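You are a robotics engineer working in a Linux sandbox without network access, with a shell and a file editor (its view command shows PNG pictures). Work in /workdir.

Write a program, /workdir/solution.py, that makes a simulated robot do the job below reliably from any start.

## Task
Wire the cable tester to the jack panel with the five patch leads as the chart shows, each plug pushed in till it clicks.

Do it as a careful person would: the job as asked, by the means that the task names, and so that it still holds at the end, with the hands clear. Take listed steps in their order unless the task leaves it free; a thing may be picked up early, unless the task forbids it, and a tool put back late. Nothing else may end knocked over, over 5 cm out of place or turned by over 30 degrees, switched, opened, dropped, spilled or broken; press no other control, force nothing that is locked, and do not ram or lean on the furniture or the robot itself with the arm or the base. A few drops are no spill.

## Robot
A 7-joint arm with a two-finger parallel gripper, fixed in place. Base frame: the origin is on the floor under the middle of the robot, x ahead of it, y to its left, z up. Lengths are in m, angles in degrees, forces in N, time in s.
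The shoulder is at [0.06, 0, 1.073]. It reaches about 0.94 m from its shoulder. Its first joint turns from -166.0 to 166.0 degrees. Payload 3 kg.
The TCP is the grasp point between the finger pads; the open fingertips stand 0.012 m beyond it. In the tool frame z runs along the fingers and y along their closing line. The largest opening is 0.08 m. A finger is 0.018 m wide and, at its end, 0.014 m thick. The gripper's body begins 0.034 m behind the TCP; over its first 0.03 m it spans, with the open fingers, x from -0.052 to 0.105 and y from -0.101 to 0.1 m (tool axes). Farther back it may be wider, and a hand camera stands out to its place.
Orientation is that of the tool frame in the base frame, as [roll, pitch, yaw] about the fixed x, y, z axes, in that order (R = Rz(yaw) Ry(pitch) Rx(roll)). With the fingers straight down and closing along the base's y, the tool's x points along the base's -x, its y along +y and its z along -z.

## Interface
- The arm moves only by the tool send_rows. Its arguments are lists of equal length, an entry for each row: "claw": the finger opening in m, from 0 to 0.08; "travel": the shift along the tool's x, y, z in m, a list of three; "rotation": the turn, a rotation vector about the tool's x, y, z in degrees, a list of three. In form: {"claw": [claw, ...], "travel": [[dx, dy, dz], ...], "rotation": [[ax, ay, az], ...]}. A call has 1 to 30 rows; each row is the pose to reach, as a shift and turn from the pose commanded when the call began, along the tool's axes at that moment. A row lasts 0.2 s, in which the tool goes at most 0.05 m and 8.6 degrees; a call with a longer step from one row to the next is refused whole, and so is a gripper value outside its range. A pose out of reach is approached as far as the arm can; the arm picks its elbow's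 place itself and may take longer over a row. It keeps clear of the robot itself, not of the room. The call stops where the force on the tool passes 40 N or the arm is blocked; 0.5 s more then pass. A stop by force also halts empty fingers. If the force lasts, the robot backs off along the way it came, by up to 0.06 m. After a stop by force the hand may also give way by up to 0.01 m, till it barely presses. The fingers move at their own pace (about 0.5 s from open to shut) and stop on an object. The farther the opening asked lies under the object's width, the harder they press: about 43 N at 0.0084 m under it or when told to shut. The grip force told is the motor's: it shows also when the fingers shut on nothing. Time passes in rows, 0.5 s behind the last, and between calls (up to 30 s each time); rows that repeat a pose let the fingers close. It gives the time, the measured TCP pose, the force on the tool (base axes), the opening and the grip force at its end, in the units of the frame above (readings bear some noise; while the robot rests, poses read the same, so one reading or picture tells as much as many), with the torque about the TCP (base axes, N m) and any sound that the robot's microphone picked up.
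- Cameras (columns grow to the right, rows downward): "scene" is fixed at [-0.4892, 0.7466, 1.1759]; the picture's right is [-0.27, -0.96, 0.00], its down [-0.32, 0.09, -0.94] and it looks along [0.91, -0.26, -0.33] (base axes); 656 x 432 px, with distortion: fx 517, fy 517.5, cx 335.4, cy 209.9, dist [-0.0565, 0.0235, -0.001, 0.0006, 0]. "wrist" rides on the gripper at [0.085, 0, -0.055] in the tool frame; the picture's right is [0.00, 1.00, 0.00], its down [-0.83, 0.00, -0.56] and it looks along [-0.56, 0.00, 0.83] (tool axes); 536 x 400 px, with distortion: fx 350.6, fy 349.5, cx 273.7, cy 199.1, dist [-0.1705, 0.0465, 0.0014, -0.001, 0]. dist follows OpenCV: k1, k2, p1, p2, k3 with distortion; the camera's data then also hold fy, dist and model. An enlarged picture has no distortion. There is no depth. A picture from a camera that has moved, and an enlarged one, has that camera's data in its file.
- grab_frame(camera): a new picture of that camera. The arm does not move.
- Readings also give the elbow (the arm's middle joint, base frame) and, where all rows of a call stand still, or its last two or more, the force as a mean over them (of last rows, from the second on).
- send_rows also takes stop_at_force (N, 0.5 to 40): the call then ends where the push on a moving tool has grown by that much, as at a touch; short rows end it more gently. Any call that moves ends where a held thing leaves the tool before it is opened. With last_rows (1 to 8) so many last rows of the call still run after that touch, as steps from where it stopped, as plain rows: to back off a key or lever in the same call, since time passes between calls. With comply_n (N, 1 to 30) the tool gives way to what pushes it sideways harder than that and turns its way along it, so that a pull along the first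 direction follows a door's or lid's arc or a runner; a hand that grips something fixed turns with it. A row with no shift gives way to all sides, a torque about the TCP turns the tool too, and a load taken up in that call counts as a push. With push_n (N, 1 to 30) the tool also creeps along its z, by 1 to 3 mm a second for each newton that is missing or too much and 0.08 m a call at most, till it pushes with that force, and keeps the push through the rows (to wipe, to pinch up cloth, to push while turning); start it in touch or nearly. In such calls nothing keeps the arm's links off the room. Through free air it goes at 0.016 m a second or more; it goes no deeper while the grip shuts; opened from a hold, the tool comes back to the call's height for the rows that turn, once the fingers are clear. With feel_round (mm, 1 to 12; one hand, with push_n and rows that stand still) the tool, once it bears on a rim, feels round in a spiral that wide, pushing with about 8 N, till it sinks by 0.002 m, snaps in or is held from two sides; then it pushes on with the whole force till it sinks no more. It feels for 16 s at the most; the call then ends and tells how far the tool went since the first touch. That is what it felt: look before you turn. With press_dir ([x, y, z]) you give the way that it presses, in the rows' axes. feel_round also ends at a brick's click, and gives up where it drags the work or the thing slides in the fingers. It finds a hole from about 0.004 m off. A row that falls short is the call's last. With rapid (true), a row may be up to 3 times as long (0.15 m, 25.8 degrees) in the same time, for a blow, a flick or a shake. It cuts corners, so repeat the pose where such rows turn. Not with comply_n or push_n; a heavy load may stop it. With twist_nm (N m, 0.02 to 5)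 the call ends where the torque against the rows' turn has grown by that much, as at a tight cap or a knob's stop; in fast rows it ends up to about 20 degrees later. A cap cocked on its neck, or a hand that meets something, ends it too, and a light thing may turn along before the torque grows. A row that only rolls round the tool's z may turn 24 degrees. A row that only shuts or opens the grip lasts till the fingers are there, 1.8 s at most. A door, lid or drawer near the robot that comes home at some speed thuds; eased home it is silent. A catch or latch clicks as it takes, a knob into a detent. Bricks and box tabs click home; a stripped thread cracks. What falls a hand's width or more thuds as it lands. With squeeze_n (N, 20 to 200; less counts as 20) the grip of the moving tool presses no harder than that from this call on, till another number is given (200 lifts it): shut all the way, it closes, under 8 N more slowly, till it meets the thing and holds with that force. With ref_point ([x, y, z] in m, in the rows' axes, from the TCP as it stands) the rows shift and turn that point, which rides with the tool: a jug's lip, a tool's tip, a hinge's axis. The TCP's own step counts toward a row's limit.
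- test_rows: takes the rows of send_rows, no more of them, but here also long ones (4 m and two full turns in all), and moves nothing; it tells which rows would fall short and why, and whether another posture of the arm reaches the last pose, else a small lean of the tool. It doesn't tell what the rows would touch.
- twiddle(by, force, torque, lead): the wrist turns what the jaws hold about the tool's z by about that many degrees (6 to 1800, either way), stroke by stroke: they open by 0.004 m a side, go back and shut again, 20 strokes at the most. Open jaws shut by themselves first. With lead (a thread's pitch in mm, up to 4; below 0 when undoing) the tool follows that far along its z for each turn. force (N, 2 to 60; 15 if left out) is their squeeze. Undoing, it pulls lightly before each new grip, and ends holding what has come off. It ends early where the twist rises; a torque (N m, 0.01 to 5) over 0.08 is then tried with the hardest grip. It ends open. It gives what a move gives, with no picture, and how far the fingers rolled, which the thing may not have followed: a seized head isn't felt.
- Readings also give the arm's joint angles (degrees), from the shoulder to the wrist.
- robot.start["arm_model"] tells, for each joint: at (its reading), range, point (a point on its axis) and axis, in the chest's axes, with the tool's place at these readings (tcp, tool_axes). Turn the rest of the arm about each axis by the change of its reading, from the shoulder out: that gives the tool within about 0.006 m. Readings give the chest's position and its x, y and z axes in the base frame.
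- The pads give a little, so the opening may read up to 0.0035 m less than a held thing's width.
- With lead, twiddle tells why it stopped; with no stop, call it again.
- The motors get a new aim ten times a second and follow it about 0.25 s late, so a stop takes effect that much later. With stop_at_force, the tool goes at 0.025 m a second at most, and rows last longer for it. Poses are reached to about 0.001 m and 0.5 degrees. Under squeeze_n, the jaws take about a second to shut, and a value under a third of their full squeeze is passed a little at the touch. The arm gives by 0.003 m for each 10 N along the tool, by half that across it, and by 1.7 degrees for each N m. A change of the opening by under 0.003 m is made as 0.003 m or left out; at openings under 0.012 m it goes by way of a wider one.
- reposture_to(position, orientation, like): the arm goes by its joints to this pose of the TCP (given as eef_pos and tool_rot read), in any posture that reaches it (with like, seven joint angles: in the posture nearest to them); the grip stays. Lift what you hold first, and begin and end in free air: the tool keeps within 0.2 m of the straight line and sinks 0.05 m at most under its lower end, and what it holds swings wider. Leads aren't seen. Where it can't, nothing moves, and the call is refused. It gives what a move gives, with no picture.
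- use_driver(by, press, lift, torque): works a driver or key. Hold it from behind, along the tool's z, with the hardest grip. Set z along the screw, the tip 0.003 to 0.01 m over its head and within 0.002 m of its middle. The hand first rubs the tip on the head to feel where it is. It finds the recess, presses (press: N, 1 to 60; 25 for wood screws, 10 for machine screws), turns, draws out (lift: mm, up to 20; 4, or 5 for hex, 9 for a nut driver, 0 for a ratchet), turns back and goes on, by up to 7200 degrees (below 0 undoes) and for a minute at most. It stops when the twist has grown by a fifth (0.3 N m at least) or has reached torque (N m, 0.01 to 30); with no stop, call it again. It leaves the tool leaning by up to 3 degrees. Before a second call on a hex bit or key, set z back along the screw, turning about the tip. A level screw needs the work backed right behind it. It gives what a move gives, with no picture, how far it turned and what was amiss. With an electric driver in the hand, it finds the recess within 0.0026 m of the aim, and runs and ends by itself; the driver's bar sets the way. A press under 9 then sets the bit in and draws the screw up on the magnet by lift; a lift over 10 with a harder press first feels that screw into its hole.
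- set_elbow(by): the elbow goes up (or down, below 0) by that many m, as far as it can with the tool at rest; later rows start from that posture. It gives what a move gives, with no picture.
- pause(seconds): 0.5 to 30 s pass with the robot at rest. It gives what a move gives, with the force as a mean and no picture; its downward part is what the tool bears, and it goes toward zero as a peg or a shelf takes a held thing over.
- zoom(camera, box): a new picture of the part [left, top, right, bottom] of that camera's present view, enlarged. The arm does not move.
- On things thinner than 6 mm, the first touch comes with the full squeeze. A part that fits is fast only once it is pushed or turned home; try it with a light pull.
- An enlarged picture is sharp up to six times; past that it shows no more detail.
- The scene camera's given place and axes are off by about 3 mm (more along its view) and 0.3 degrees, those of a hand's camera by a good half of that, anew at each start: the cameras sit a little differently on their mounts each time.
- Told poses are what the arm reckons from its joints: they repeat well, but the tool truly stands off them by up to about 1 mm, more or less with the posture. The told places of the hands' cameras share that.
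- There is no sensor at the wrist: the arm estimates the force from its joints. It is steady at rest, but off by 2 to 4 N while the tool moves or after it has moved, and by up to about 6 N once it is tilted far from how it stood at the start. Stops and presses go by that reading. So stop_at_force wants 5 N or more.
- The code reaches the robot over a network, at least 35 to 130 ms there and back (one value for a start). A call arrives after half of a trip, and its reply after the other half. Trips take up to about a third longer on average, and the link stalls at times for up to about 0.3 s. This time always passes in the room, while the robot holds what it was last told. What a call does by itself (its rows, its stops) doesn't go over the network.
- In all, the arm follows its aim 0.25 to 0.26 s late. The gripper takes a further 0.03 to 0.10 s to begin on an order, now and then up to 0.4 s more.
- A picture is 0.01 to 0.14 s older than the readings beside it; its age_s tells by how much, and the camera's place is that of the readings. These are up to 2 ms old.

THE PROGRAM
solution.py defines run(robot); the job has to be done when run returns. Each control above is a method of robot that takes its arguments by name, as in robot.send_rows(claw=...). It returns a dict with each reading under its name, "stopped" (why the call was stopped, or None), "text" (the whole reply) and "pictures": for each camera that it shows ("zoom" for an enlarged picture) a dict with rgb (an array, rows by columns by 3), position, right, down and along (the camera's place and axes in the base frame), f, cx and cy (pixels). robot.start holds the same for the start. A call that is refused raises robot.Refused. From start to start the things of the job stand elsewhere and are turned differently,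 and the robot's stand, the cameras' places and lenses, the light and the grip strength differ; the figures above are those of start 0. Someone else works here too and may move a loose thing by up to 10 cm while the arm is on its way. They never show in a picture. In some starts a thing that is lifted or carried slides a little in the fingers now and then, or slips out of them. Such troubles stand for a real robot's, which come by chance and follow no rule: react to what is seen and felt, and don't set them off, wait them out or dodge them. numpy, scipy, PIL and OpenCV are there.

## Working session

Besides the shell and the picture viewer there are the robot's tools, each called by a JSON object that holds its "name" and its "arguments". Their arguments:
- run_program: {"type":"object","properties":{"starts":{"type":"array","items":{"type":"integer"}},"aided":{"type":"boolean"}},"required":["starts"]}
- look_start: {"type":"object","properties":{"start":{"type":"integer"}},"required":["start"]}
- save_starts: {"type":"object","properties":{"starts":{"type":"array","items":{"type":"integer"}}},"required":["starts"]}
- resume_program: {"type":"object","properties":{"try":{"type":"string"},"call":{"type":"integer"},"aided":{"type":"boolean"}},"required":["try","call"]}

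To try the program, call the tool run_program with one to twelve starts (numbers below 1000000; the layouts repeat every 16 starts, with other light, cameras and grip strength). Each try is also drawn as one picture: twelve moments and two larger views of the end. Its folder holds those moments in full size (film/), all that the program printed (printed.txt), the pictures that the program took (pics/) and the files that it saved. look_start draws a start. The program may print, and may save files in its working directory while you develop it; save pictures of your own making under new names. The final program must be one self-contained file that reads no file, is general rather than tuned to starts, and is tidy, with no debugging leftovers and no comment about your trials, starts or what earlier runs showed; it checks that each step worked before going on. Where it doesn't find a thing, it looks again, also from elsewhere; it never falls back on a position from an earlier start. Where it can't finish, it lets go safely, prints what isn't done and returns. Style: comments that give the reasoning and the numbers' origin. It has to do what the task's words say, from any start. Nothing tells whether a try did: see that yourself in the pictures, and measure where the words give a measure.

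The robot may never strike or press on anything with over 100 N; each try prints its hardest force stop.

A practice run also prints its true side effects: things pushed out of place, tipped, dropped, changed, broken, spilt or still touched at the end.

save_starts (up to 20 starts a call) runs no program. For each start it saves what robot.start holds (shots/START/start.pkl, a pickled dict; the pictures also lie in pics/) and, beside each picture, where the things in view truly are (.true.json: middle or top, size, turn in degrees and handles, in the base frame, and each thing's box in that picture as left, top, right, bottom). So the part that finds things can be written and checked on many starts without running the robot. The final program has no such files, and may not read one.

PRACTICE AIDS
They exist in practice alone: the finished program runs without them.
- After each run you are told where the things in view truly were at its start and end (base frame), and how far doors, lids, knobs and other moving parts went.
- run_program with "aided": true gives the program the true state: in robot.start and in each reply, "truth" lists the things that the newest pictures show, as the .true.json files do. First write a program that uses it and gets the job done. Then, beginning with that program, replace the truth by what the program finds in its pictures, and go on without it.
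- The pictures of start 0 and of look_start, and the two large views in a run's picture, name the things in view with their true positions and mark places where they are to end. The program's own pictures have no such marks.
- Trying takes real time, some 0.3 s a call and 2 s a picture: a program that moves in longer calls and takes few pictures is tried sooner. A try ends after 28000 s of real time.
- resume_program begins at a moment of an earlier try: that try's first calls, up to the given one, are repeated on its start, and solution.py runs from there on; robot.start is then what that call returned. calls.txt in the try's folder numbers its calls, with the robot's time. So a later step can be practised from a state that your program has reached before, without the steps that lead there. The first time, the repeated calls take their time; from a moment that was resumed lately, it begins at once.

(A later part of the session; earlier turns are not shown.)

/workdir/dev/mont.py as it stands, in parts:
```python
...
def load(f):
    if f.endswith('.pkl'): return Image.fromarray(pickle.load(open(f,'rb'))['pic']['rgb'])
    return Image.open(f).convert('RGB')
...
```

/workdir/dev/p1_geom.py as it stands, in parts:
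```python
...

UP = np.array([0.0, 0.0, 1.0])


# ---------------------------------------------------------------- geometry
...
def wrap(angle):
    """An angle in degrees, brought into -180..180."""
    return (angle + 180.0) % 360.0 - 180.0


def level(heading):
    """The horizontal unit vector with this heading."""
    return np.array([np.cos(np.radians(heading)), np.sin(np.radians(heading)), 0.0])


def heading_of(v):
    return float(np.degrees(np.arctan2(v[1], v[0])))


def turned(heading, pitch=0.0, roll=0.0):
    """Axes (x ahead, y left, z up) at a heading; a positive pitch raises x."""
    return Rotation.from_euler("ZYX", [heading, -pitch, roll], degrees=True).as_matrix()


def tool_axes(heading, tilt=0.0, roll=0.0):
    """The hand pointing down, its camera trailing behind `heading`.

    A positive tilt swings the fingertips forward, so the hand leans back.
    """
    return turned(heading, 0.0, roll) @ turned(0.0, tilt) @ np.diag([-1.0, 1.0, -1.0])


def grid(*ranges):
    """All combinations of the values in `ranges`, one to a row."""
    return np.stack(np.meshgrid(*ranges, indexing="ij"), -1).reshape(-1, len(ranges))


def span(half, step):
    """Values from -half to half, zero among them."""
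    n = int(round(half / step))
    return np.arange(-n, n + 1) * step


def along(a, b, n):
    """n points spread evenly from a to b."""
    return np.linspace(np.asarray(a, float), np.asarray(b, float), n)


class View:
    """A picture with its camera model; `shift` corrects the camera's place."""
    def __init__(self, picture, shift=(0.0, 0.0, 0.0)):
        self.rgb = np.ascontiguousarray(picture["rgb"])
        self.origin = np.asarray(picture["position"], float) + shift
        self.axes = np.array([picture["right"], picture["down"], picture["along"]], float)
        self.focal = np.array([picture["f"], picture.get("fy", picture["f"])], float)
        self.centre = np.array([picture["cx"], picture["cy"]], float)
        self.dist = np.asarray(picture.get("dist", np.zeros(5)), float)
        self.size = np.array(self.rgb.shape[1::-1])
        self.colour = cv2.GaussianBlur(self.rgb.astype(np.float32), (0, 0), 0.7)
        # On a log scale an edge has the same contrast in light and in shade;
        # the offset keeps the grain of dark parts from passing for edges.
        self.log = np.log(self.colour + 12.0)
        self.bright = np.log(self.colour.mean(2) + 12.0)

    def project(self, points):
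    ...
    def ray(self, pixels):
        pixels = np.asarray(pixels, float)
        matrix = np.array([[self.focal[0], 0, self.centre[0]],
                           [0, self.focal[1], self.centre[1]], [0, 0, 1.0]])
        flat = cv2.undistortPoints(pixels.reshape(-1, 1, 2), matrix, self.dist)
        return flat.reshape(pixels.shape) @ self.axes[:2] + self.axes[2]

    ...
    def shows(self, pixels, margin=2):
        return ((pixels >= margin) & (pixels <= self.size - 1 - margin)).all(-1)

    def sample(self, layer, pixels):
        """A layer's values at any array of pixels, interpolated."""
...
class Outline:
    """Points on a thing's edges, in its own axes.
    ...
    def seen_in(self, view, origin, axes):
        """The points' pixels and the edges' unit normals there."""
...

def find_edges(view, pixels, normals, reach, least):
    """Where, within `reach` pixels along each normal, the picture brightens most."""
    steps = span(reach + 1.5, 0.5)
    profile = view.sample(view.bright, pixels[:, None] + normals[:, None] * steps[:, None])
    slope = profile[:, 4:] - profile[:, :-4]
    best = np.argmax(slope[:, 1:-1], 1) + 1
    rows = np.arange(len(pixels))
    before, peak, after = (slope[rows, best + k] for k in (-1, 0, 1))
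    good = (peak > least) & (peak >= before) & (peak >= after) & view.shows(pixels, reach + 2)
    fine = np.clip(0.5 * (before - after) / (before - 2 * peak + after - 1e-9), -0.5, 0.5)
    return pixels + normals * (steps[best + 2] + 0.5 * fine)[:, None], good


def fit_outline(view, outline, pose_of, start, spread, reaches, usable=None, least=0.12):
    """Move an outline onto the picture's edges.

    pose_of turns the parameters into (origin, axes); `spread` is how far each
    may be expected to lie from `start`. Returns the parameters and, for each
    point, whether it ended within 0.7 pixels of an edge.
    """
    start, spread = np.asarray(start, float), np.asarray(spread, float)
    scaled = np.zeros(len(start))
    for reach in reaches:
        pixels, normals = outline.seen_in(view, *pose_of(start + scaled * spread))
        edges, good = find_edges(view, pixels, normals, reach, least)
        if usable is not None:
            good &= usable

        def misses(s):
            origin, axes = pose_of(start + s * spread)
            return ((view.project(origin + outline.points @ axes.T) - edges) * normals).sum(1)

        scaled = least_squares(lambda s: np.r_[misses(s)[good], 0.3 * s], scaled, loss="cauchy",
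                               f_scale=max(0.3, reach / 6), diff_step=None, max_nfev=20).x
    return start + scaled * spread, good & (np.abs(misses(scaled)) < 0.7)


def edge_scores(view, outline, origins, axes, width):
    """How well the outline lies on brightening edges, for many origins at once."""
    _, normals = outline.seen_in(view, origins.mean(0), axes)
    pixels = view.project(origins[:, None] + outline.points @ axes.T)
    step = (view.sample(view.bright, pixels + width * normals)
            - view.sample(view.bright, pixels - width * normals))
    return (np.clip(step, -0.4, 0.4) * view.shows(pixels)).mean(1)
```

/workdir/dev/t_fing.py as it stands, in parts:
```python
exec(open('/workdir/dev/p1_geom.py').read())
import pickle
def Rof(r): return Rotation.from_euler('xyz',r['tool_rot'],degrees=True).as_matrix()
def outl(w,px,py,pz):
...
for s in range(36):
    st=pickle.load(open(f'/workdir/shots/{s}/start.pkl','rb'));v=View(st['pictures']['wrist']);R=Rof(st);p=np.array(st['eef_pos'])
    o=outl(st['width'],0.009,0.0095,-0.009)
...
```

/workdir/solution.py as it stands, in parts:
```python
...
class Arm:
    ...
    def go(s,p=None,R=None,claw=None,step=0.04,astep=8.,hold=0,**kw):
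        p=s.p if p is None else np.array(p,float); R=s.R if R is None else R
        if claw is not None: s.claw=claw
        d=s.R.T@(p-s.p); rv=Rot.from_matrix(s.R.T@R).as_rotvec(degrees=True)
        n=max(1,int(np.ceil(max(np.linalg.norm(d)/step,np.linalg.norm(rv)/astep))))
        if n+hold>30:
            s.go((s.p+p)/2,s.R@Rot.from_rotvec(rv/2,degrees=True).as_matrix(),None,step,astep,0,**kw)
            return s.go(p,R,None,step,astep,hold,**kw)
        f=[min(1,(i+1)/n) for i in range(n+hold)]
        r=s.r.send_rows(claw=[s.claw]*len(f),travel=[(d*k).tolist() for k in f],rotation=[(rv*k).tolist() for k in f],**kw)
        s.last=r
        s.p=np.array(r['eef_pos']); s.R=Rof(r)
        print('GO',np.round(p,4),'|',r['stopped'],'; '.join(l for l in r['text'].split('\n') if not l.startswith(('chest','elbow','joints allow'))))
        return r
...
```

View /workdir/pics/m1.png

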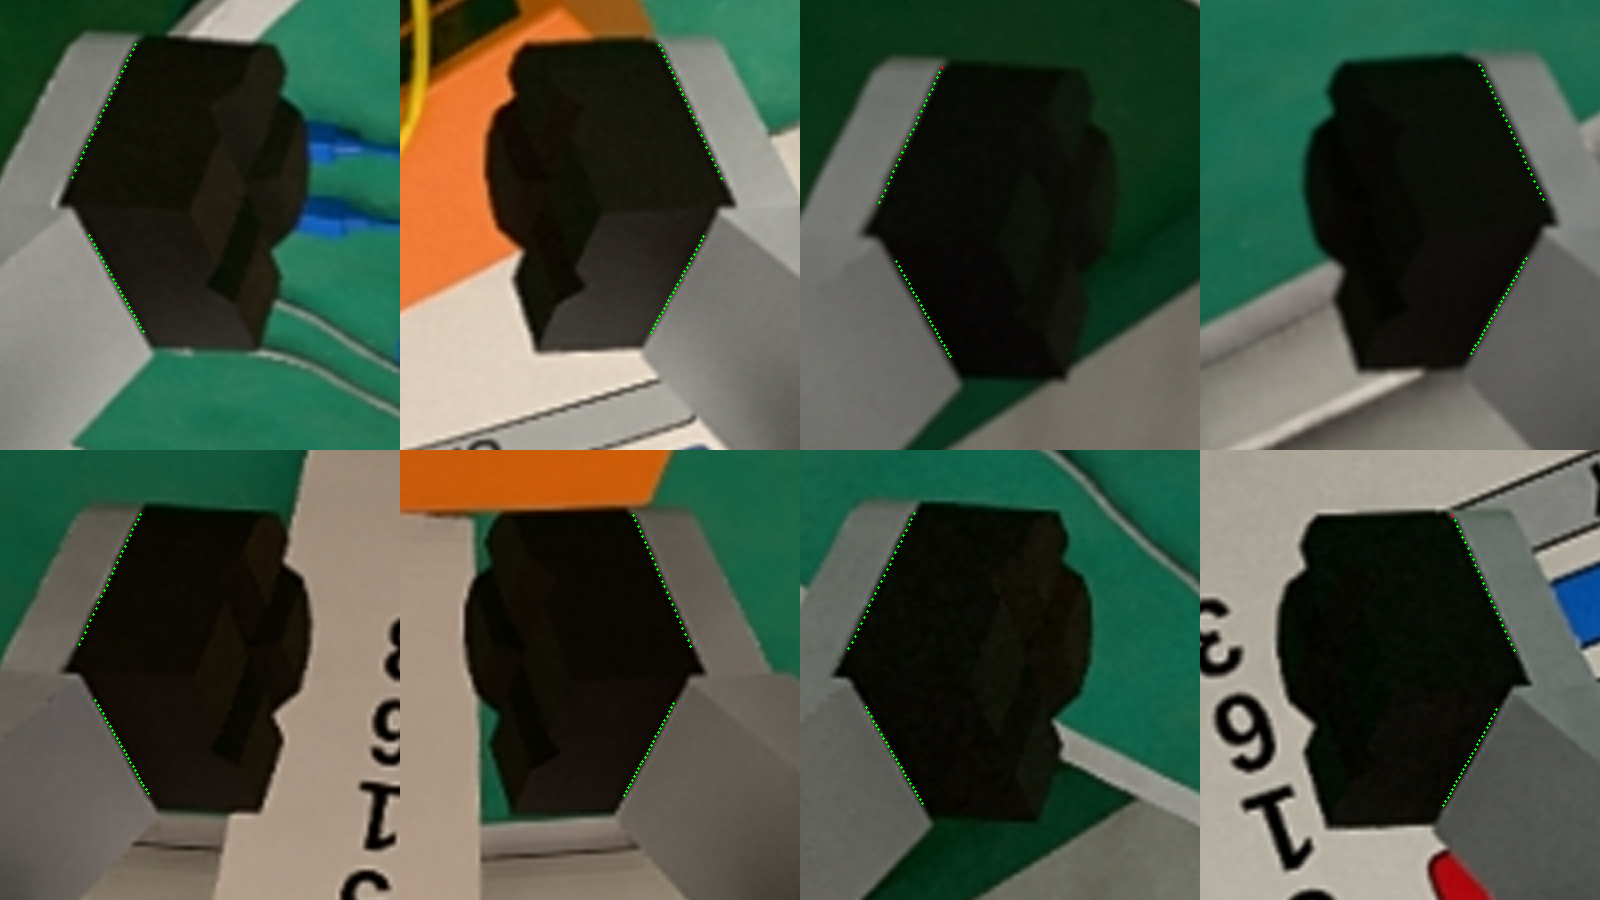

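```bash
cd /workdir; python3 - <<'EOF'
s=open('dev/p1_geom.py').read()
old=s[s.index('def find_edges'):s.index('def fit_outline')]
new='''def find_edges(view, pixels, normals, reach, least):
    """Where, within `reach` pixels along each normal, the picture brightens most.

    `least` is the smallest relative step that counts. The place itself comes
    from the plain values, as a log scale would pull it toward the dark side.
    """
    steps = span(reach + 1.5, 0.5)
    profile = view.sample(view.grey, pixels[:, None] + normals[:, None] * steps[:, None])
    slope = profile[:, 4:] - profile[:, :-4]
    best = np.argmax(slope[:, 1:-1], 1) + 1
    rows = np.arange(len(pixels))
    before, peak, after = (slope[rows, best + k] for k in (-1, 0, 1))
    good = (peak > least * (profile[rows, best] + GRAIN)) & (peak >= before) & (peak >= after)
    fine = np.clip(0.5 * (before - after) / (before - 2 * peak + after - 1e-9), -0.5, 0.5)
    return (pixels + normals * (steps[best + 2] + 0.5 * fine)[:, None],
            good & view.shows(pixels, reach + 2))


'''
s=s.replace(old,new)
s=s.replace("""        # On a log scale an edge has the same contrast in light and in shade;
        # the offset keeps the grain of dark parts from passing for edges.
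        self.log = np.log(self.colour + 12.0)
        self.bright = np.log(self.colour.mean(2) + 12.0)
""","""        self.grey = self.colour.mean(2)
        # On a log scale an edge has the same contrast in light and in shade.
        self.bright = np.log(self.grey + GRAIN)
""").replace("UP = np.array([0.0, 0.0, 1.0])\n","UP = np.array([0.0, 0.0, 1.0])\nGRAIN = 12.0  # grey levels added before a ratio, so that dark noise is no edge\n")
open('dev/p1_geom.py','w').write(s)
EOF
cat > dev/t_fing2.py <<'EOF'
exec(open('/workdir/dev/p1_geom.py').read())
import pickle
def Rof(r): return Rotation.from_euler('xyz',r['tool_rot'],degrees=True).as_matrix()
def outl(w,m):
    px,py,pz,py2=m
    seg=[]
    for s in (-1,1):
        seg.append(((px,s*(w/2+py),pz+0.002),(px,s*(w/2+py),pz+0.014),(0,s,0)))
        seg.append(((px-0.004,s*(w/2+py2),pz),(px-0.015,s*(w/2+py2),pz),(0,s,0)))
    return Outline(seg,0.0005)
def fit(v,p,R,w,m):
    o=outl(w,m);g=grid(*[span(0.006,0.00075)]*3)
    sc=edge_scores(v,o,p+g@R.T,R,2.0);g0=g[sc.argmax()]
    x,ok=fit_outline(v,o,lambda q:(p+R@q,R),g0,[0.003]*3,[4,2,2])
    px,n=o.seen_in(v,p+R@x,R);e,gd=find_edges(v,px,n,2,0.12)
    return x,ok,e,n
m=np.array([0.009,0.0095,-0.009,0.0083])
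data=[]
for n in (20,30,40,80):
    D=pickle.load(open(f'/workdir/runs/005_start2/w{n}.pkl','rb'));v=View(D['pic']);R=Rof(D['last']);p=np.array(D['last']['eef_pos']);w=D['last']['width']
    x,ok,e,nn=fit(v,p,R,w,m);print(w,x*1000,ok.mean());data.append((v,p,R,w,ok,e,nn))
def res(q):
    mm=np.array([m[0],q[3],m[2],q[4]]);out=[]
    for v,p,R,w,ok,e,nn in data:
        o=outl(w,mm);out.append(((v.project(p+R@q[:3]+o.points@R.T)-e)*nn).sum(1)[ok])
    return np.concatenate(out)
r=least_squares(res,np.r_[0,0,0,m[1],m[3]],x_scale=1e-3,loss='soft_l1',f_scale=.3);print(r.x*1000,np.std(r.fun))
m[1],m[3]=r.x[3:]
for it in range(2):
  X=[]
  for s in range(36):
    st=pickle.load(open(f'/workdir/shots/{s}/start.pkl','rb'));v=View(st['pictures']['wrist']);R=Rof(st);p=np.array(st['eef_pos'])
    x,ok,_,_=fit(v,p,R,st['width'],m);X.append(np.r_[x*1000,ok.mean()])
  X=np.array(X);print(m,X.mean(0),X.std(0),X[2],X[:,3].min());m[0]+=X[:,0].mean()/1000;m[2]+=X[:,2].mean()/1000
EOF
python3 dev/t_fing2.py
```

```text
0.02 [-2.9987768  -1.59156147  8.20275998] 1.0
0.03 [ 4.24299716 -3.64821604  2.92285635] 0.7391304347826086
0.04 [-2.9703761  -1.57183092  7.92226068] 1.0
0.08 [-2.87234477 -1.55907777  7.70817555] 1.0
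[-2.82217984 -1.57653825  7.4237437   9.47423666  8.03701179] 4.12307615628456
[ 0.009       0.00947424 -0.009       0.00803701] [-0.34128406 -0.20516273  4.45596102  0.99939614] [1.2807447  1.06727956 1.66067882 0.0024898 ] [-3.02538728 -1.31843927  7.20076826  1.        ] 0.9891304347826086
[ 0.00865872  0.00947424 -0.00454404  0.00803701] [-3.80606737e-04 -2.04697585e-01 -1.42882219e-03  9.97282609e-01] [1.28064404 1.06786892 1.66044435 0.01264877] [-2.68392278 -1.31794374  2.74543469  1.        ] 0.9239130434782609
```

```bash
cd /workdir; sed -i 's/^m=np.array.*/m=np.array([0.0087,0.0095,-0.0046,0.0080])/' dev/t_fing2.py; python3 dev/t_fing2.py
cat > dev/t_face.py <<'EOF'
exec(open('/workdir/dev/p1_geom.py').read())
import pickle
from PIL import Image
def Rof(r): return Rotation.from_euler('xyz',r['tool_rot'],degrees=True).as_matrix()
sh=-np.array([-2.68,-1.5,2.75])/1000
def LV(f):
    D=pickle.load(open('/workdir/runs/'+f+'.pkl','rb'));return View(D['pic'],Rof(D['last'])@sh)
def ring(ys,W,H,w,h):
    seg=[]
    for y in ys:
        for (a,b),s in (((W,H),-1),((w,h),1)):
            for k in (-1,1):
                seg.append(((0,y+k*a,-b*.8),(0,y+k*a,b*.8),(0,k*s,0)))
                seg.append(((0,y-a*.8,k*b),(0,y+a*.8,k*b),(0,0,k*s)))
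    return Outline(seg,0.002)
for f,c,ys in (('004_start2/a0',0.041,np.arange(-2,3)),('004_start2/a1',0.041,np.arange(-2,3)),('004_start2/a2',0.041,np.arange(-2,3)),('006_start2/i0',0.041,np.arange(-2,3)),('006_start2/i2',0.041,np.arange(-2,3)),('004_start2/a0',-0.203,np.arange(-2.5,3)),('004_start2/a3',-0.203,np.arange(-2.5,3)),('004_start2/a4',-0.203,np.arange(-2.5,3)),('007_start2/k0',-0.203,np.arange(-2.5,3)),('007_start2/k1',-0.203,np.arange(-2.5,3))):
    v=LV(f);o=ring(ys*0.036,0.0107,0.0098,0.008,0.0071)
    g=grid(*[span(0.006,0.001)]*3)+[0.533,c,0.782]
    sc=edge_scores(v,o,g,np.eye(3),1.0);g0=g[sc.argmax()]
    x,ok=fit_outline(v,o,lambda q:(q[:3],turned(q[3],0,q[4])),np.r_[g0,0,0],[.003,.003,.003,2,.5],[3,2,1.5])
    print(f,np.round(x[:3]*1000,2),np.round(x[3:],2),ok.mean().round(2),sc.max().round(2))
    if f.endswith('k0'): X=x
    if f.endswith('k1'): X1=x
ims=[]
for f,X in (('007_start2/k0z',X),('007_start2/k1z',X1)):
  v=LV(f);A=turned(X[3],0,X[4]);c=X[:3]+A@[0,0.054,0]
  u=span(0.015,0.00005);G=grid(u,u);P=c-G[:,1:]*A[:,1]-G[:,:1]*A[:,2]
  im=v.sample(v.colour,v.project(P)).reshape(len(u),len(u),3)
  gr=im.mean(2)
  for prof in (gr[280:320].mean(0),gr[:,280:320].mean(1)):
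    d=np.gradient(prof);pk=[i for i in range(2,599) if abs(d[i])>1.5 and abs(d[i])==abs(d[max(0,i-5):i+6]).max()];print([(round(u[i]*1000,2),int(np.sign(d[i]))) for i in pk])
EOF
python3 dev/t_face.py | sed 's/np.float64//g'
```

```text
0.02 [-2.7150075  -1.57010475  2.91685922] 1.0
0.03 [-2.68047787 -1.55731433  2.95581795] 1.0
0.04 [-2.66192731 -1.5633572   2.9549104 ] 1.0
0.08 [-2.57013441 -1.55564721  2.97467473] 1.0
[-2.47929504 -1.56076257  2.99293358  9.4389477   8.01906067] 0.14813579777607272
[ 0.0087      0.00943895 -0.0046      0.00801906] [ 0.01257047 -0.20413851  0.03508882  0.99547101] [1.27915725 1.06758264 1.65961103 0.02502034] [-2.66846265 -1.31645504  2.78127824  1.        ] 0.8478260869565217
[ 0.00871257  0.00943895 -0.00456491  0.00801906] [ 1.05547497e-05 -2.04492435e-01  9.68513781e-04  9.98490338e-01] [1.27932963 1.06727016 1.65986489 0.00581563] [-2.68058526 -1.31648032  2.74637963  1.        ] 0.967391304347826
004_start2/a0 [528.58  42.98 783.89] [0.23 0.01] 0.8 0.39
004_start2/a1 [529.04  42.24 784.05] [ 0.21 -0.08] 1.0 0.4
004_start2/a2 [529.13  42.68 784.27] [0.22 0.08] 0.61 0.24
006_start2/i0 [529.37  42.45 784.47] [0.17 0.06] 0.68 0.23
006_start2/i2 [528.93  42.32 784.47] [0.17 0.09] 0.99 0.38
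004_start2/a0 [ 528.9  -200.81  783.49] [0.23 0.59] 0.79 0.34
004_start2/a3 [ 528.6 -201.3  783. ] [ 0.14 -0.01] 0.99 0.4
004_start2/a4 [ 529.11 -201.47  784.28] [ 0.22 -0.01] 0.7 0.27
007_start2/k0 [ 529.6  -201.78  784.54] [-0.   -0.01] 0.59 0.23
007_start2/k1 [ 528.55 -201.64  783.93] [ 0.19 -0.03] 0.89 0.35
[((-10.75), 1), ((-8.1), -1), ((-7.35), 1), ((-6.7), -1), ((6.35), 1), ((6.9), -1), ((7.75), 1), ((10.35), -1)]
[((-9.95), 1), ((-7.35), -1), ((-5.4), 1), ((-4.6), -1), ((4.45), 1), ((5.2), -1), ((7.2), 1), ((9.8), -1)]
[((-10.7), 1), ((-8.1), -1), ((-7.25), 1), ((-6.65), -1), ((6.3), 1), ((6.9), -1), ((7.75), 1), ((10.35), -1)]
[((-11.05), -1), ((-10.75), 1), ((-10.1), 1), ((-7.55), -1), ((-5.85), 1), ((-5.05), -1), ((3.9), 1), ((4.75), -1), ((6.3), 1), ((6.95), 1), ((9.55), -1)]
```

```bash
cd /workdir
cat > dev/p2_arm.py <<'EOF'


# ----------------------------------------------------------------- the arm

SHOULDER = np.array([0.06, 0.0, 1.073])
CAMERA_PLACE = np.array([0.085, 0.0, -0.055])  # tool axes, from the robot's data
CAMERA_SLANT = 34.3                            # degrees between its view and the fingers
OPEN = 0.08


class Trouble(Exception):
    """A step did not work out; the message says which."""


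class Pose:
    """A pose of the hand. Its heading is never wrapped, so it also tells the
    way round that the wrist has to turn."""

    def __init__(self, position, heading, tilt=0.0, roll=0.0):
        self.position = np.array(position, float)
        self.heading, self.tilt, self.roll = float(heading), float(tilt), float(roll)

    @property
    def axes(self):
        return tool_axes(self.heading, self.tilt, self.roll)

    @property
    def twist(self):
        """The heading against the arm's own; the last joint follows this."""
        return self.heading - heading_of(self.position - SHOULDER)

    def shifted(self, by):
        return Pose(self.position + by, self.heading, self.tilt, self.roll)

    def at_height(self, z):
        return self.shifted((z - self.position[2]) * UP)

    def toward(self, other, share):
        mix = lambda a, b: a + share * (b - a)
        return Pose(mix(self.position, other.position), mix(self.heading, other.heading),
                    mix(self.tilt, other.tilt), mix(self.roll, other.roll))


def steps_between(a, b, step, turn):
    """Poses from a (left out) to b, at most `step` m and `turn` degrees apart."""
    angle = abs(b.heading - a.heading) + abs(b.tilt - a.tilt) + abs(b.roll - a.roll)
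    n = int(np.ceil(max(np.linalg.norm(b.position - a.position) / step, angle / turn, 1e-6)))
    return [a.toward(b, (k + 1) / n) for k in range(n)]


def round_the_base(a, b):
    """Way points from a to b on an arc round the robot, which a chord might graze."""
    polar = lambda p: np.array([np.hypot(*(p - SHOULDER)[:2]), heading_of(p - SHOULDER)])
    first, last = polar(a.position), polar(b.position)
    n = int(abs(last[1] - first[1]) // 15) + 1
    way = [a.toward(b, (k + 1) / n) for k in range(n)]
    for pose, (radius, bearing) in zip(way, along(first, last, n + 1)[1:]):
        pose.position[:2] = (SHOULDER + radius * level(bearing))[:2]
    return way


def camera_pose(target, heading, distance, tilt=0.0):
    """The pose from which the hand's camera looks straight at `target`."""
    axes = tool_axes(heading, tilt)
    slant = np.radians(CAMERA_SLANT)
    seen = CAMERA_PLACE + distance * np.array([-np.sin(slant), 0.0, np.cos(slant)])
    return Pose(target - axes @ seen, heading, tilt)


class Arm:
    """The robot's controls, in terms of poses in the base frame."""

    def __init__(self, robot):
        self.robot = robot
        self.pose = None
        self.camera_shift = np.zeros(3)  # tool axes
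        self.take(robot.start)
        self.claw = min(self.width, OPEN)

    def take(self, reply):
        """Keep the readings of a reply."""
        self.reply = reply
        self.axes = Rotation.from_euler("xyz", reply["tool_rot"], degrees=True).as_matrix()
        self.force = np.array(reply["wrist_force"], float)
        self.width = float(reply["width"])
        position = np.array(reply["eef_pos"], float)
        heading, roll, dip = Rotation.from_matrix(
            self.axes @ np.diag([-1.0, 1.0, -1.0])).as_euler("ZXY", degrees=True)
        # The last joint says how many turns the heading holds.
        rough = heading_of(position - SHOULDER) - reply["joint angles"][6]
        self.pose = Pose(position, rough + wrap(heading - rough), -dip, roll)

    def rows(self, poses):
        travel = [(self.axes.T @ (p.position - self.pose.position)).tolist() for p in poses]
        rotation = [Rotation.from_matrix(self.axes.T @ p.axes).as_rotvec(degrees=True).tolist()
                    for p in poses]
        return {"claw": [self.claw] * len(poses), "travel": travel, "rotation": rotation}

    def move(self, *way, step=0.04, turn=8.0, claw=None, **options):
        """Go through the poses of `way`. False if the arm was stopped or fell short."""
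        if claw is not None:
            self.claw = claw
        poses = []
        for a, b in zip((self.pose,) + way, way):
            poses += steps_between(a, b, step, turn)
        while poses:
            # A rotation vector ends at half a turn, so a call stays well under that.
            n = sum(1 for _ in itertools.takewhile(
                lambda p: abs(p.heading - self.pose.heading) < 150, poses[:28]))
            part, poses = poses[:n], poses[n:]
            part = steps_between(self.pose, part[0], 0.048, 8.4) + part[1:]
            self.take(self.robot.send_rows(**self.rows(part), **options))
            if self.reply["stopped"] or not self.is_at(part[-1], 0.006, 3.0):
                return False
        return True

    def is_at(self, pose, distance, angle):
        off = Rotation.from_matrix(self.axes.T @ pose.axes).magnitude()
        return (np.linalg.norm(pose.position - self.pose.position) < distance
                and np.degrees(off) < angle)

    def settle(self, pose, within=0.0005):
        """Take out the millimetre by which a move misses its pose."""
        for _ in range(2):
            if not self.is_at(pose, within, 0.4):
                self.move(pose)

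    def set_claw(self, claw):
        self.claw = claw
        self.take(self.robot.send_rows(**self.rows([self.pose] * 3)))

    def look(self):
        picture = self.robot.grab_frame(camera="wrist")["pictures"]["wrist"]
        return View(picture, self.axes @ self.camera_shift)

    def enlarge(self, box):
        picture = self.robot.zoom(camera="wrist", box=[int(v) for v in box])["pictures"]["zoom"]
        return View(picture, self.axes @ self.camera_shift)

    def calibrate(self):
        """Find how the camera sits on its mount, from the fingers in its picture.

        Each black pad meets its grey finger in two straight edges that show
        against any background (their places were measured in pictures).
        """
        edges = []
        for side in (-1, 1):
            back, top = side * (self.width / 2 + 0.00944), side * (self.width / 2 + 0.008)
            edges += [((0.0087, back, -0.0026), (0.0087, back, 0.0094), (0, side, 0)),
                      ((0.0047, top, -0.0046), (-0.0063, top, -0.0046), (0, side, 0))]
        outline, view = Outline(edges, 0.0005), self.look()
        offsets = grid(*[span(0.006, 0.00075)] * 3)
        scores = edge_scores(view, outline, self.pose.position + offsets @ self.axes.T,
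                             self.axes, 2.0)
        offset, met = fit_outline(view, outline,
                                  lambda q: (self.pose.position + self.axes @ q, self.axes),
                                  offsets[scores.argmax()], [0.003] * 3, (4, 2, 2))
        if met.mean() < 0.85:
            return False
        self.camera_shift -= offset
        return True
EOF
cat > dev/p3_boxes.py <<'EOF'


# ---------------------------------------------------- tester and jack panel

BENCH_Z = 0.74       # the bench's height; the touch at each grip makes up for a misfit
JACK_HEIGHT = 0.044  # of the jacks' middles over the bench
JACK_PITCH = 0.036
LABEL_RISE = 0.026   # from a jack's middle up to the middle of its letter or digit


class Box:
    """The tester or the panel. Its origin is amid the row of jacks, on the
    front of their bezels; x goes into the box and y to the left. The sizes
    were measured in rectified pictures."""

    def __init__(self, name, jacks, half_width, depth, top):
        self.name, self.half_width, self.depth, self.top = name, half_width, depth, top
        self.offsets = (np.arange(jacks)[::-1] - (jacks - 1) / 2) * JACK_PITCH
        self.origin, self.heading = None, None
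        edges = []
        for y in self.offsets:
            # A bezel is a bright ring, 21.1 x 19.7 mm outside and 15.9 x 14.6 inside.
            for a, b, bright in ((0.01055, 0.00985, -1), (0.00793, 0.00728, 1)):
                for k in (-1, 1):
                    edges += [((0, y + k * a, -0.8 * b), (0, y + k * a, 0.8 * b), (0, k * bright, 0)),
                              ((0, y - 0.8 * a, k * b), (0, y + 0.8 * a, k * b), (0, 0, k * bright))]
        self.bezels = Outline(edges, 0.003)

    @property
    def axes(self):
        return turned(self.heading)

    def point(self, x=0.0, y=0.0, z=0.0):
        return self.origin + self.axes @ (x, y, z)

    def local(self, points):
        return (points - self.origin) @ self.axes

    def jack(self, index):
        return self.point(y=self.offsets[index])

    def search(self, view, offsets, turns, width):
        """Go to the best of these shifts (own axes) and turns; gives its score."""
        origins = self.origin + offsets @ self.axes.T
        scores = np.array([edge_scores(view, self.bezels, origins, turned(self.heading + t), width)
                           for t in turns])
        t, k = np.unravel_index(scores.argmax(), scores.shape)
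        self.origin, self.heading = origins[k], self.heading + turns[t]
        return scores.max()

    def fit(self, view):
        """Settle on the bezels in a picture; gives the share met of each jack's edges."""
        self.search(view, grid(span(0.004, 0.001), span(0.003, 0.001), span(0.003, 0.001)),
                    span(2, 1), 1.0)
        found, met = fit_outline(view, self.bezels, lambda q: (q[:3], turned(q[3])),
                                 np.r_[self.origin, self.heading], [0.003] * 3 + [2.0], (2, 1.5, 1.5))
        self.origin, self.heading = found[:3], found[3]
        return met.reshape(len(self.offsets), -1).mean(1)


def orange_in(view):
    hue, saturation, value = cv2.split(cv2.cvtColor(view.colour / 255, cv2.COLOR_RGB2HSV))
    return (hue > 10) & (hue < 37) & (saturation > 0.6) & (value > 0.2)


def tester_glimpse(view):
    """The middle of the largest orange thing on the bench within reach, or None."""
    mask = cv2.morphologyEx(orange_in(view).astype(np.uint8), cv2.MORPH_OPEN, np.ones((5, 5)))
    count, _, stats, middles = cv2.connectedComponentsWithStats(mask)
    for k in 1 + np.argsort(-stats[1:, cv2.CC_STAT_AREA]):
        if stats[k, cv2.CC_STAT_AREA] > 300 and view.ray(middles[k])[2] < 0:
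            place = view.at_height(middles[k], BENCH_Z + 0.07)
            if np.hypot(*(place - SHOULDER)[:2]) < 0.95:
                return place
    return None


def place_tester(tester, view, rough):
    """A first pose for the tester, from its orange top and front."""
    w, d, top = tester.half_width, tester.depth, tester.top
    orange = np.vstack([grid([0.008, d - 0.008], span(w - 0.008, 0.023), [top]),
                        grid([0.0], span(w - 0.008, 0.023), [-0.035])])
    other = np.vstack([grid([d + 0.008], span(w, 0.025), [top]),
                       grid([0.03, 0.06, 0.09], [-w - 0.012, w + 0.012], [top]),
                       grid([0.0], span(w - 0.01, 0.0225), [-0.008, 0.026, -JACK_HEIGHT - 0.01])])
    layer = cv2.GaussianBlur(orange_in(view).astype(np.float32), (0, 0), 2.5)
    facing = heading_of(rough - SHOULDER)
    best = -np.inf
    for heading in facing + span(75, 3):
        axes = turned(heading)
        origins = (rough * (1, 1, 0) + grid(span(0.06, 0.005), span(0.06, 0.005), [0.0])
                   + (BENCH_Z + JACK_HEIGHT) * UP - axes[:, 0] * d / 2)
        shown = lambda points: view.sample(
            layer, view.project(origins[:, None] + points @ axes.T)).mean(1)
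        scores = shown(orange) - shown(other)
        if scores.max() > best:
            best, tester.origin, tester.heading = scores.max(), origins[scores.argmax()], heading
    return best
EOF
cat > dev/e5.py <<'EOF'


import pickle
def keep(n,arm,v,**k):
    pickle.dump(dict(rgb=v.rgb,position=v.origin,right=v.axes[0],down=v.axes[1],along=v.axes[2],f=v.focal[0],fy=v.focal[1],cx=v.centre[0],cy=v.centre[1],dist=v.dist,tcp=arm.pose.position,axes=arm.axes,**k),open(n+'.pkl','wb'))
def pull_in(p,lo=0.33,hi=0.72):
    d=(p.position-SHOULDER)*(1,1,0);r=np.linalg.norm(d)
    return p.shifted(d/r*(np.clip(r,lo,hi)-r))
def run(robot):
    arm=Arm(robot)
    c=arm.calibrate()
    rough=tester_glimpse(View(robot.start['pictures']['scene']))
    def go(p):
        ok=arm.move(*round_the_base(arm.pose,p))
        if not ok: print('SHORT',arm.reply['text'].split('\n')[-5:-3],arm.reply['joint angles'])
    go(pull_in(camera_pose(rough,heading_of(rough-SHOULDER),0.38)))
    v=arm.look();keep('L1',arm,v)
    T=Box('tester',5,0.101,0.10,0.062);P=Box('panel',6,0.113,0.05,0.049)
    s0=place_tester(T,v,tester_glimpse(v))
    s1=T.search(v,grid(span(0.01,0.002),span(0.012,0.0015),[0]),span(5,1),1.0)
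    m=T.fit(v)
    go(pull_in(camera_pose(T.point(y=-0.2),T.heading,0.36)))
    v=arm.look();keep('L2',arm,v)
    P.origin,P.heading=T.point(y=-0.3),T.heading
    s2=P.search(v,grid(span(0.03,0.002),span(0.09,0.0015),[0]),span(6,2),1.0)
    m2=P.fit(v)
    go(pull_in(camera_pose(T.point(0.28,-0.12,0.09),T.heading,0.42,20)))
    v=arm.look();keep('L5',arm,v)
    mm=[]
    for n,B in (('L3',T),('L4',P)):
        p=Pose(B.point(-0.085,0,0.085),B.heading,15)
        go(p.at_height(0.97));arm.move(p) or print('short',n)
        v=arm.look();mm.append(B.fit(v));keep(n,arm,v,origin=B.origin,heading=B.heading)
        arm.move(p.at_height(0.97))
    for n,y in (('O0',0.3),('O1',-0.1),('O2',-0.5)):
        q=T.point(-0.04,y,-0.04)
        go(pull_in(camera_pose(q,heading_of(q-SHOULDER),0.42,-5)))
        r=robot.grab_frame(camera='wrist');keep(n,arm,View(r['pictures']['wrist'],arm.axes@arm.camera_shift),truth=r['truth'])
    print(c,np.round([s0,s1,s2,m.min(),m2.min(),mm[0].min(),mm[1].min()],2),np.round(T.origin,4),round(T.heading,2),np.round(T.local(P.origin),4),round(P.heading-T.heading,2),'face dist',round((T.origin-SHOULDER)@level(T.heading),3),'lat',round(T.local(SHOULDER)[1],3))
EOF
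cat dev/p1_geom.py dev/p2_arm.py dev/p3_boxes.py dev/e5.py > solution.py
```

```text
(no output)
```

{"name": "run_program", "arguments": {"starts": [0,8], "aided": true}}

```text
start 0: the program ran to its end; ended at 28 s after 21 calls; force stops 0; side effects: none; picture: runs/009_start0/film.png
truly, at the start (base frame, m): red patch lead middle [0.281, 0.787, 0.743]; red patch plug middle [0.161, 0.729, 0.746], turned 104.0 degrees; red patch plug middle [0.148, 0.784, 0.746], turned 104.0 degrees; yellow patch lead middle [0.3, 0.542, 0.796]; yellow patch plug middle [0.228, 0.47, 0.747], turned 127.0 degrees; yellow patch plug middle [0.195, 0.514, 0.747], turned 127.0 degrees; white patch lead middle [0.272, 0.456, 0.743]; white patch plug middle [0.353, 0.428, 0.746], turned -118.0 degrees; white patch plug middle [0.327, 0.378, 0.746], turned -118.0 degrees; blue patch lead middle [0.58, 0.277, 0.744]; blue patch plug middle [0.523, 0.228, 0.746], turned 172.0 degrees; blue patch plug middle [0.468, 0.235, 0.746], turned 172.0 degrees; grey patch lead middle [0.681, 0.231, 0.743]; grey patch plug middle [0.635, 0.121, 0.746], turned 165.0 degrees; grey patch plug middle [0.581, 0.136, 0.746], turned 165.0 degrees
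truly, at the end (base frame, m): red patch lead middle [0.281, 0.787, 0.743]; red patch plug middle [0.161, 0.729, 0.746], turned 104.0 degrees; red patch plug middle [0.148, 0.784, 0.746], turned 104.0 degrees; yellow patch lead middle [0.3, 0.542, 0.796]; yellow patch plug middle [0.228, 0.47, 0.747], turned 127.0 degrees; yellow patch plug middle [0.195, 0.514, 0.747], turned 127.0 degrees; white patch lead middle [0.272, 0.456, 0.743]; white patch plug middle [0.353, 0.428, 0.746], turned -118.0 degrees; white patch plug middle [0.327, 0.378, 0.746], turned -118.0 degrees; blue patch lead middle [0.58, 0.277, 0.744]; blue patch plug middle [0.523, 0.228, 0.746], turned 172.0 degrees; blue patch plug middle [0.468, 0.235, 0.746], turned 172.0 degrees; grey patch lead middle [0.681, 0.231, 0.743]; grey patch plug middle [0.635, 0.121, 0.746], turned 165.0 degrees; grey patch plug middle [0.581, 0.136, 0.746], turned 165.0 degrees
True [0.78 0.18 0.27 0.53 0.76 0.68 0.97] [0.3445 0.545  0.7836] 45.1 [-2.00e-04 -2.44e-01  1.00e-04] 0.02 face dist 0.587 lat -0.183

start 8: the program ran to its end; ended at 26 s after 21 calls; force stops 0; side effects: none; picture: runs/009_start8/film.png
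truly, at the start (base frame, m): red patch lead middle [0.73, 0.358, 0.743]; red patch plug middle [0.615, 0.291, 0.746], turned 108.0 degrees; red patch plug middle [0.598, 0.344, 0.746], turned 108.0 degrees; yellow patch lead middle [0.504, 0.162, 0.744]; yellow patch plug middle [0.391, 0.081, 0.747], turned 103.0 degrees; yellow patch plug middle [0.388, 0.129, 0.746], turned 102.0 degrees; white patch lead middle [0.448, 0.036, 0.743]; white patch plug middle [0.462, -0.097, 0.746], turned 174.0 degrees; white patch plug middle [0.406, -0.091, 0.746], turned 174.0 degrees; blue patch lead middle [0.52, -0.407, 0.743]; blue patch plug middle [0.386, -0.401, 0.746], turned 68.0 degrees; blue patch plug middle [0.407, -0.349, 0.746], turned 68.0 degrees; grey patch lead middle [0.692, -0.419, 0.743]; grey patch plug middle [0.6, -0.515, 0.746], turned 124.0 degrees; grey patch plug middle [0.568, -0.469, 0.746], turned 124.0 degrees
truly, at the end (base frame, m): red patch plug middle [0.615, 0.291, 0.746], turned 108.0 degrees; red patch plug middle [0.598, 0.344, 0.746], turned 108.0 degrees; yellow patch lead middle [0.504, 0.162, 0.744]; yellow patch plug middle [0.391, 0.081, 0.747], turned 103.0 degrees; yellow patch plug middle [0.388, 0.129, 0.746], turned 102.0 degrees; white patch lead middle [0.448, 0.036, 0.743]; white patch plug middle [0.462, -0.097, 0.746], turned 174.0 degrees; white patch plug middle [0.406, -0.091, 0.746], turned 174.0 degrees; blue patch lead middle [0.52, -0.407, 0.743]; blue patch plug middle [0.386, -0.401, 0.746], turned 68.0 degrees; blue patch plug middle [0.407, -0.349, 0.746], turned 68.0 degrees; grey patch lead middle [0.692, -0.419, 0.743]; grey patch plug middle [0.6, -0.515, 0.746], turned 124.0 degrees; grey patch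 plug middle [0.568, -0.469, 0.746], turned 124.0 degrees
True [0.86 0.29 0.35 0.71 0.66 0.84 0.89] [0.5292 0.0419 0.7841] 0.16 [-0.0004 -0.244   0.    ] 0.02 face dist 0.469 lat -0.041
```

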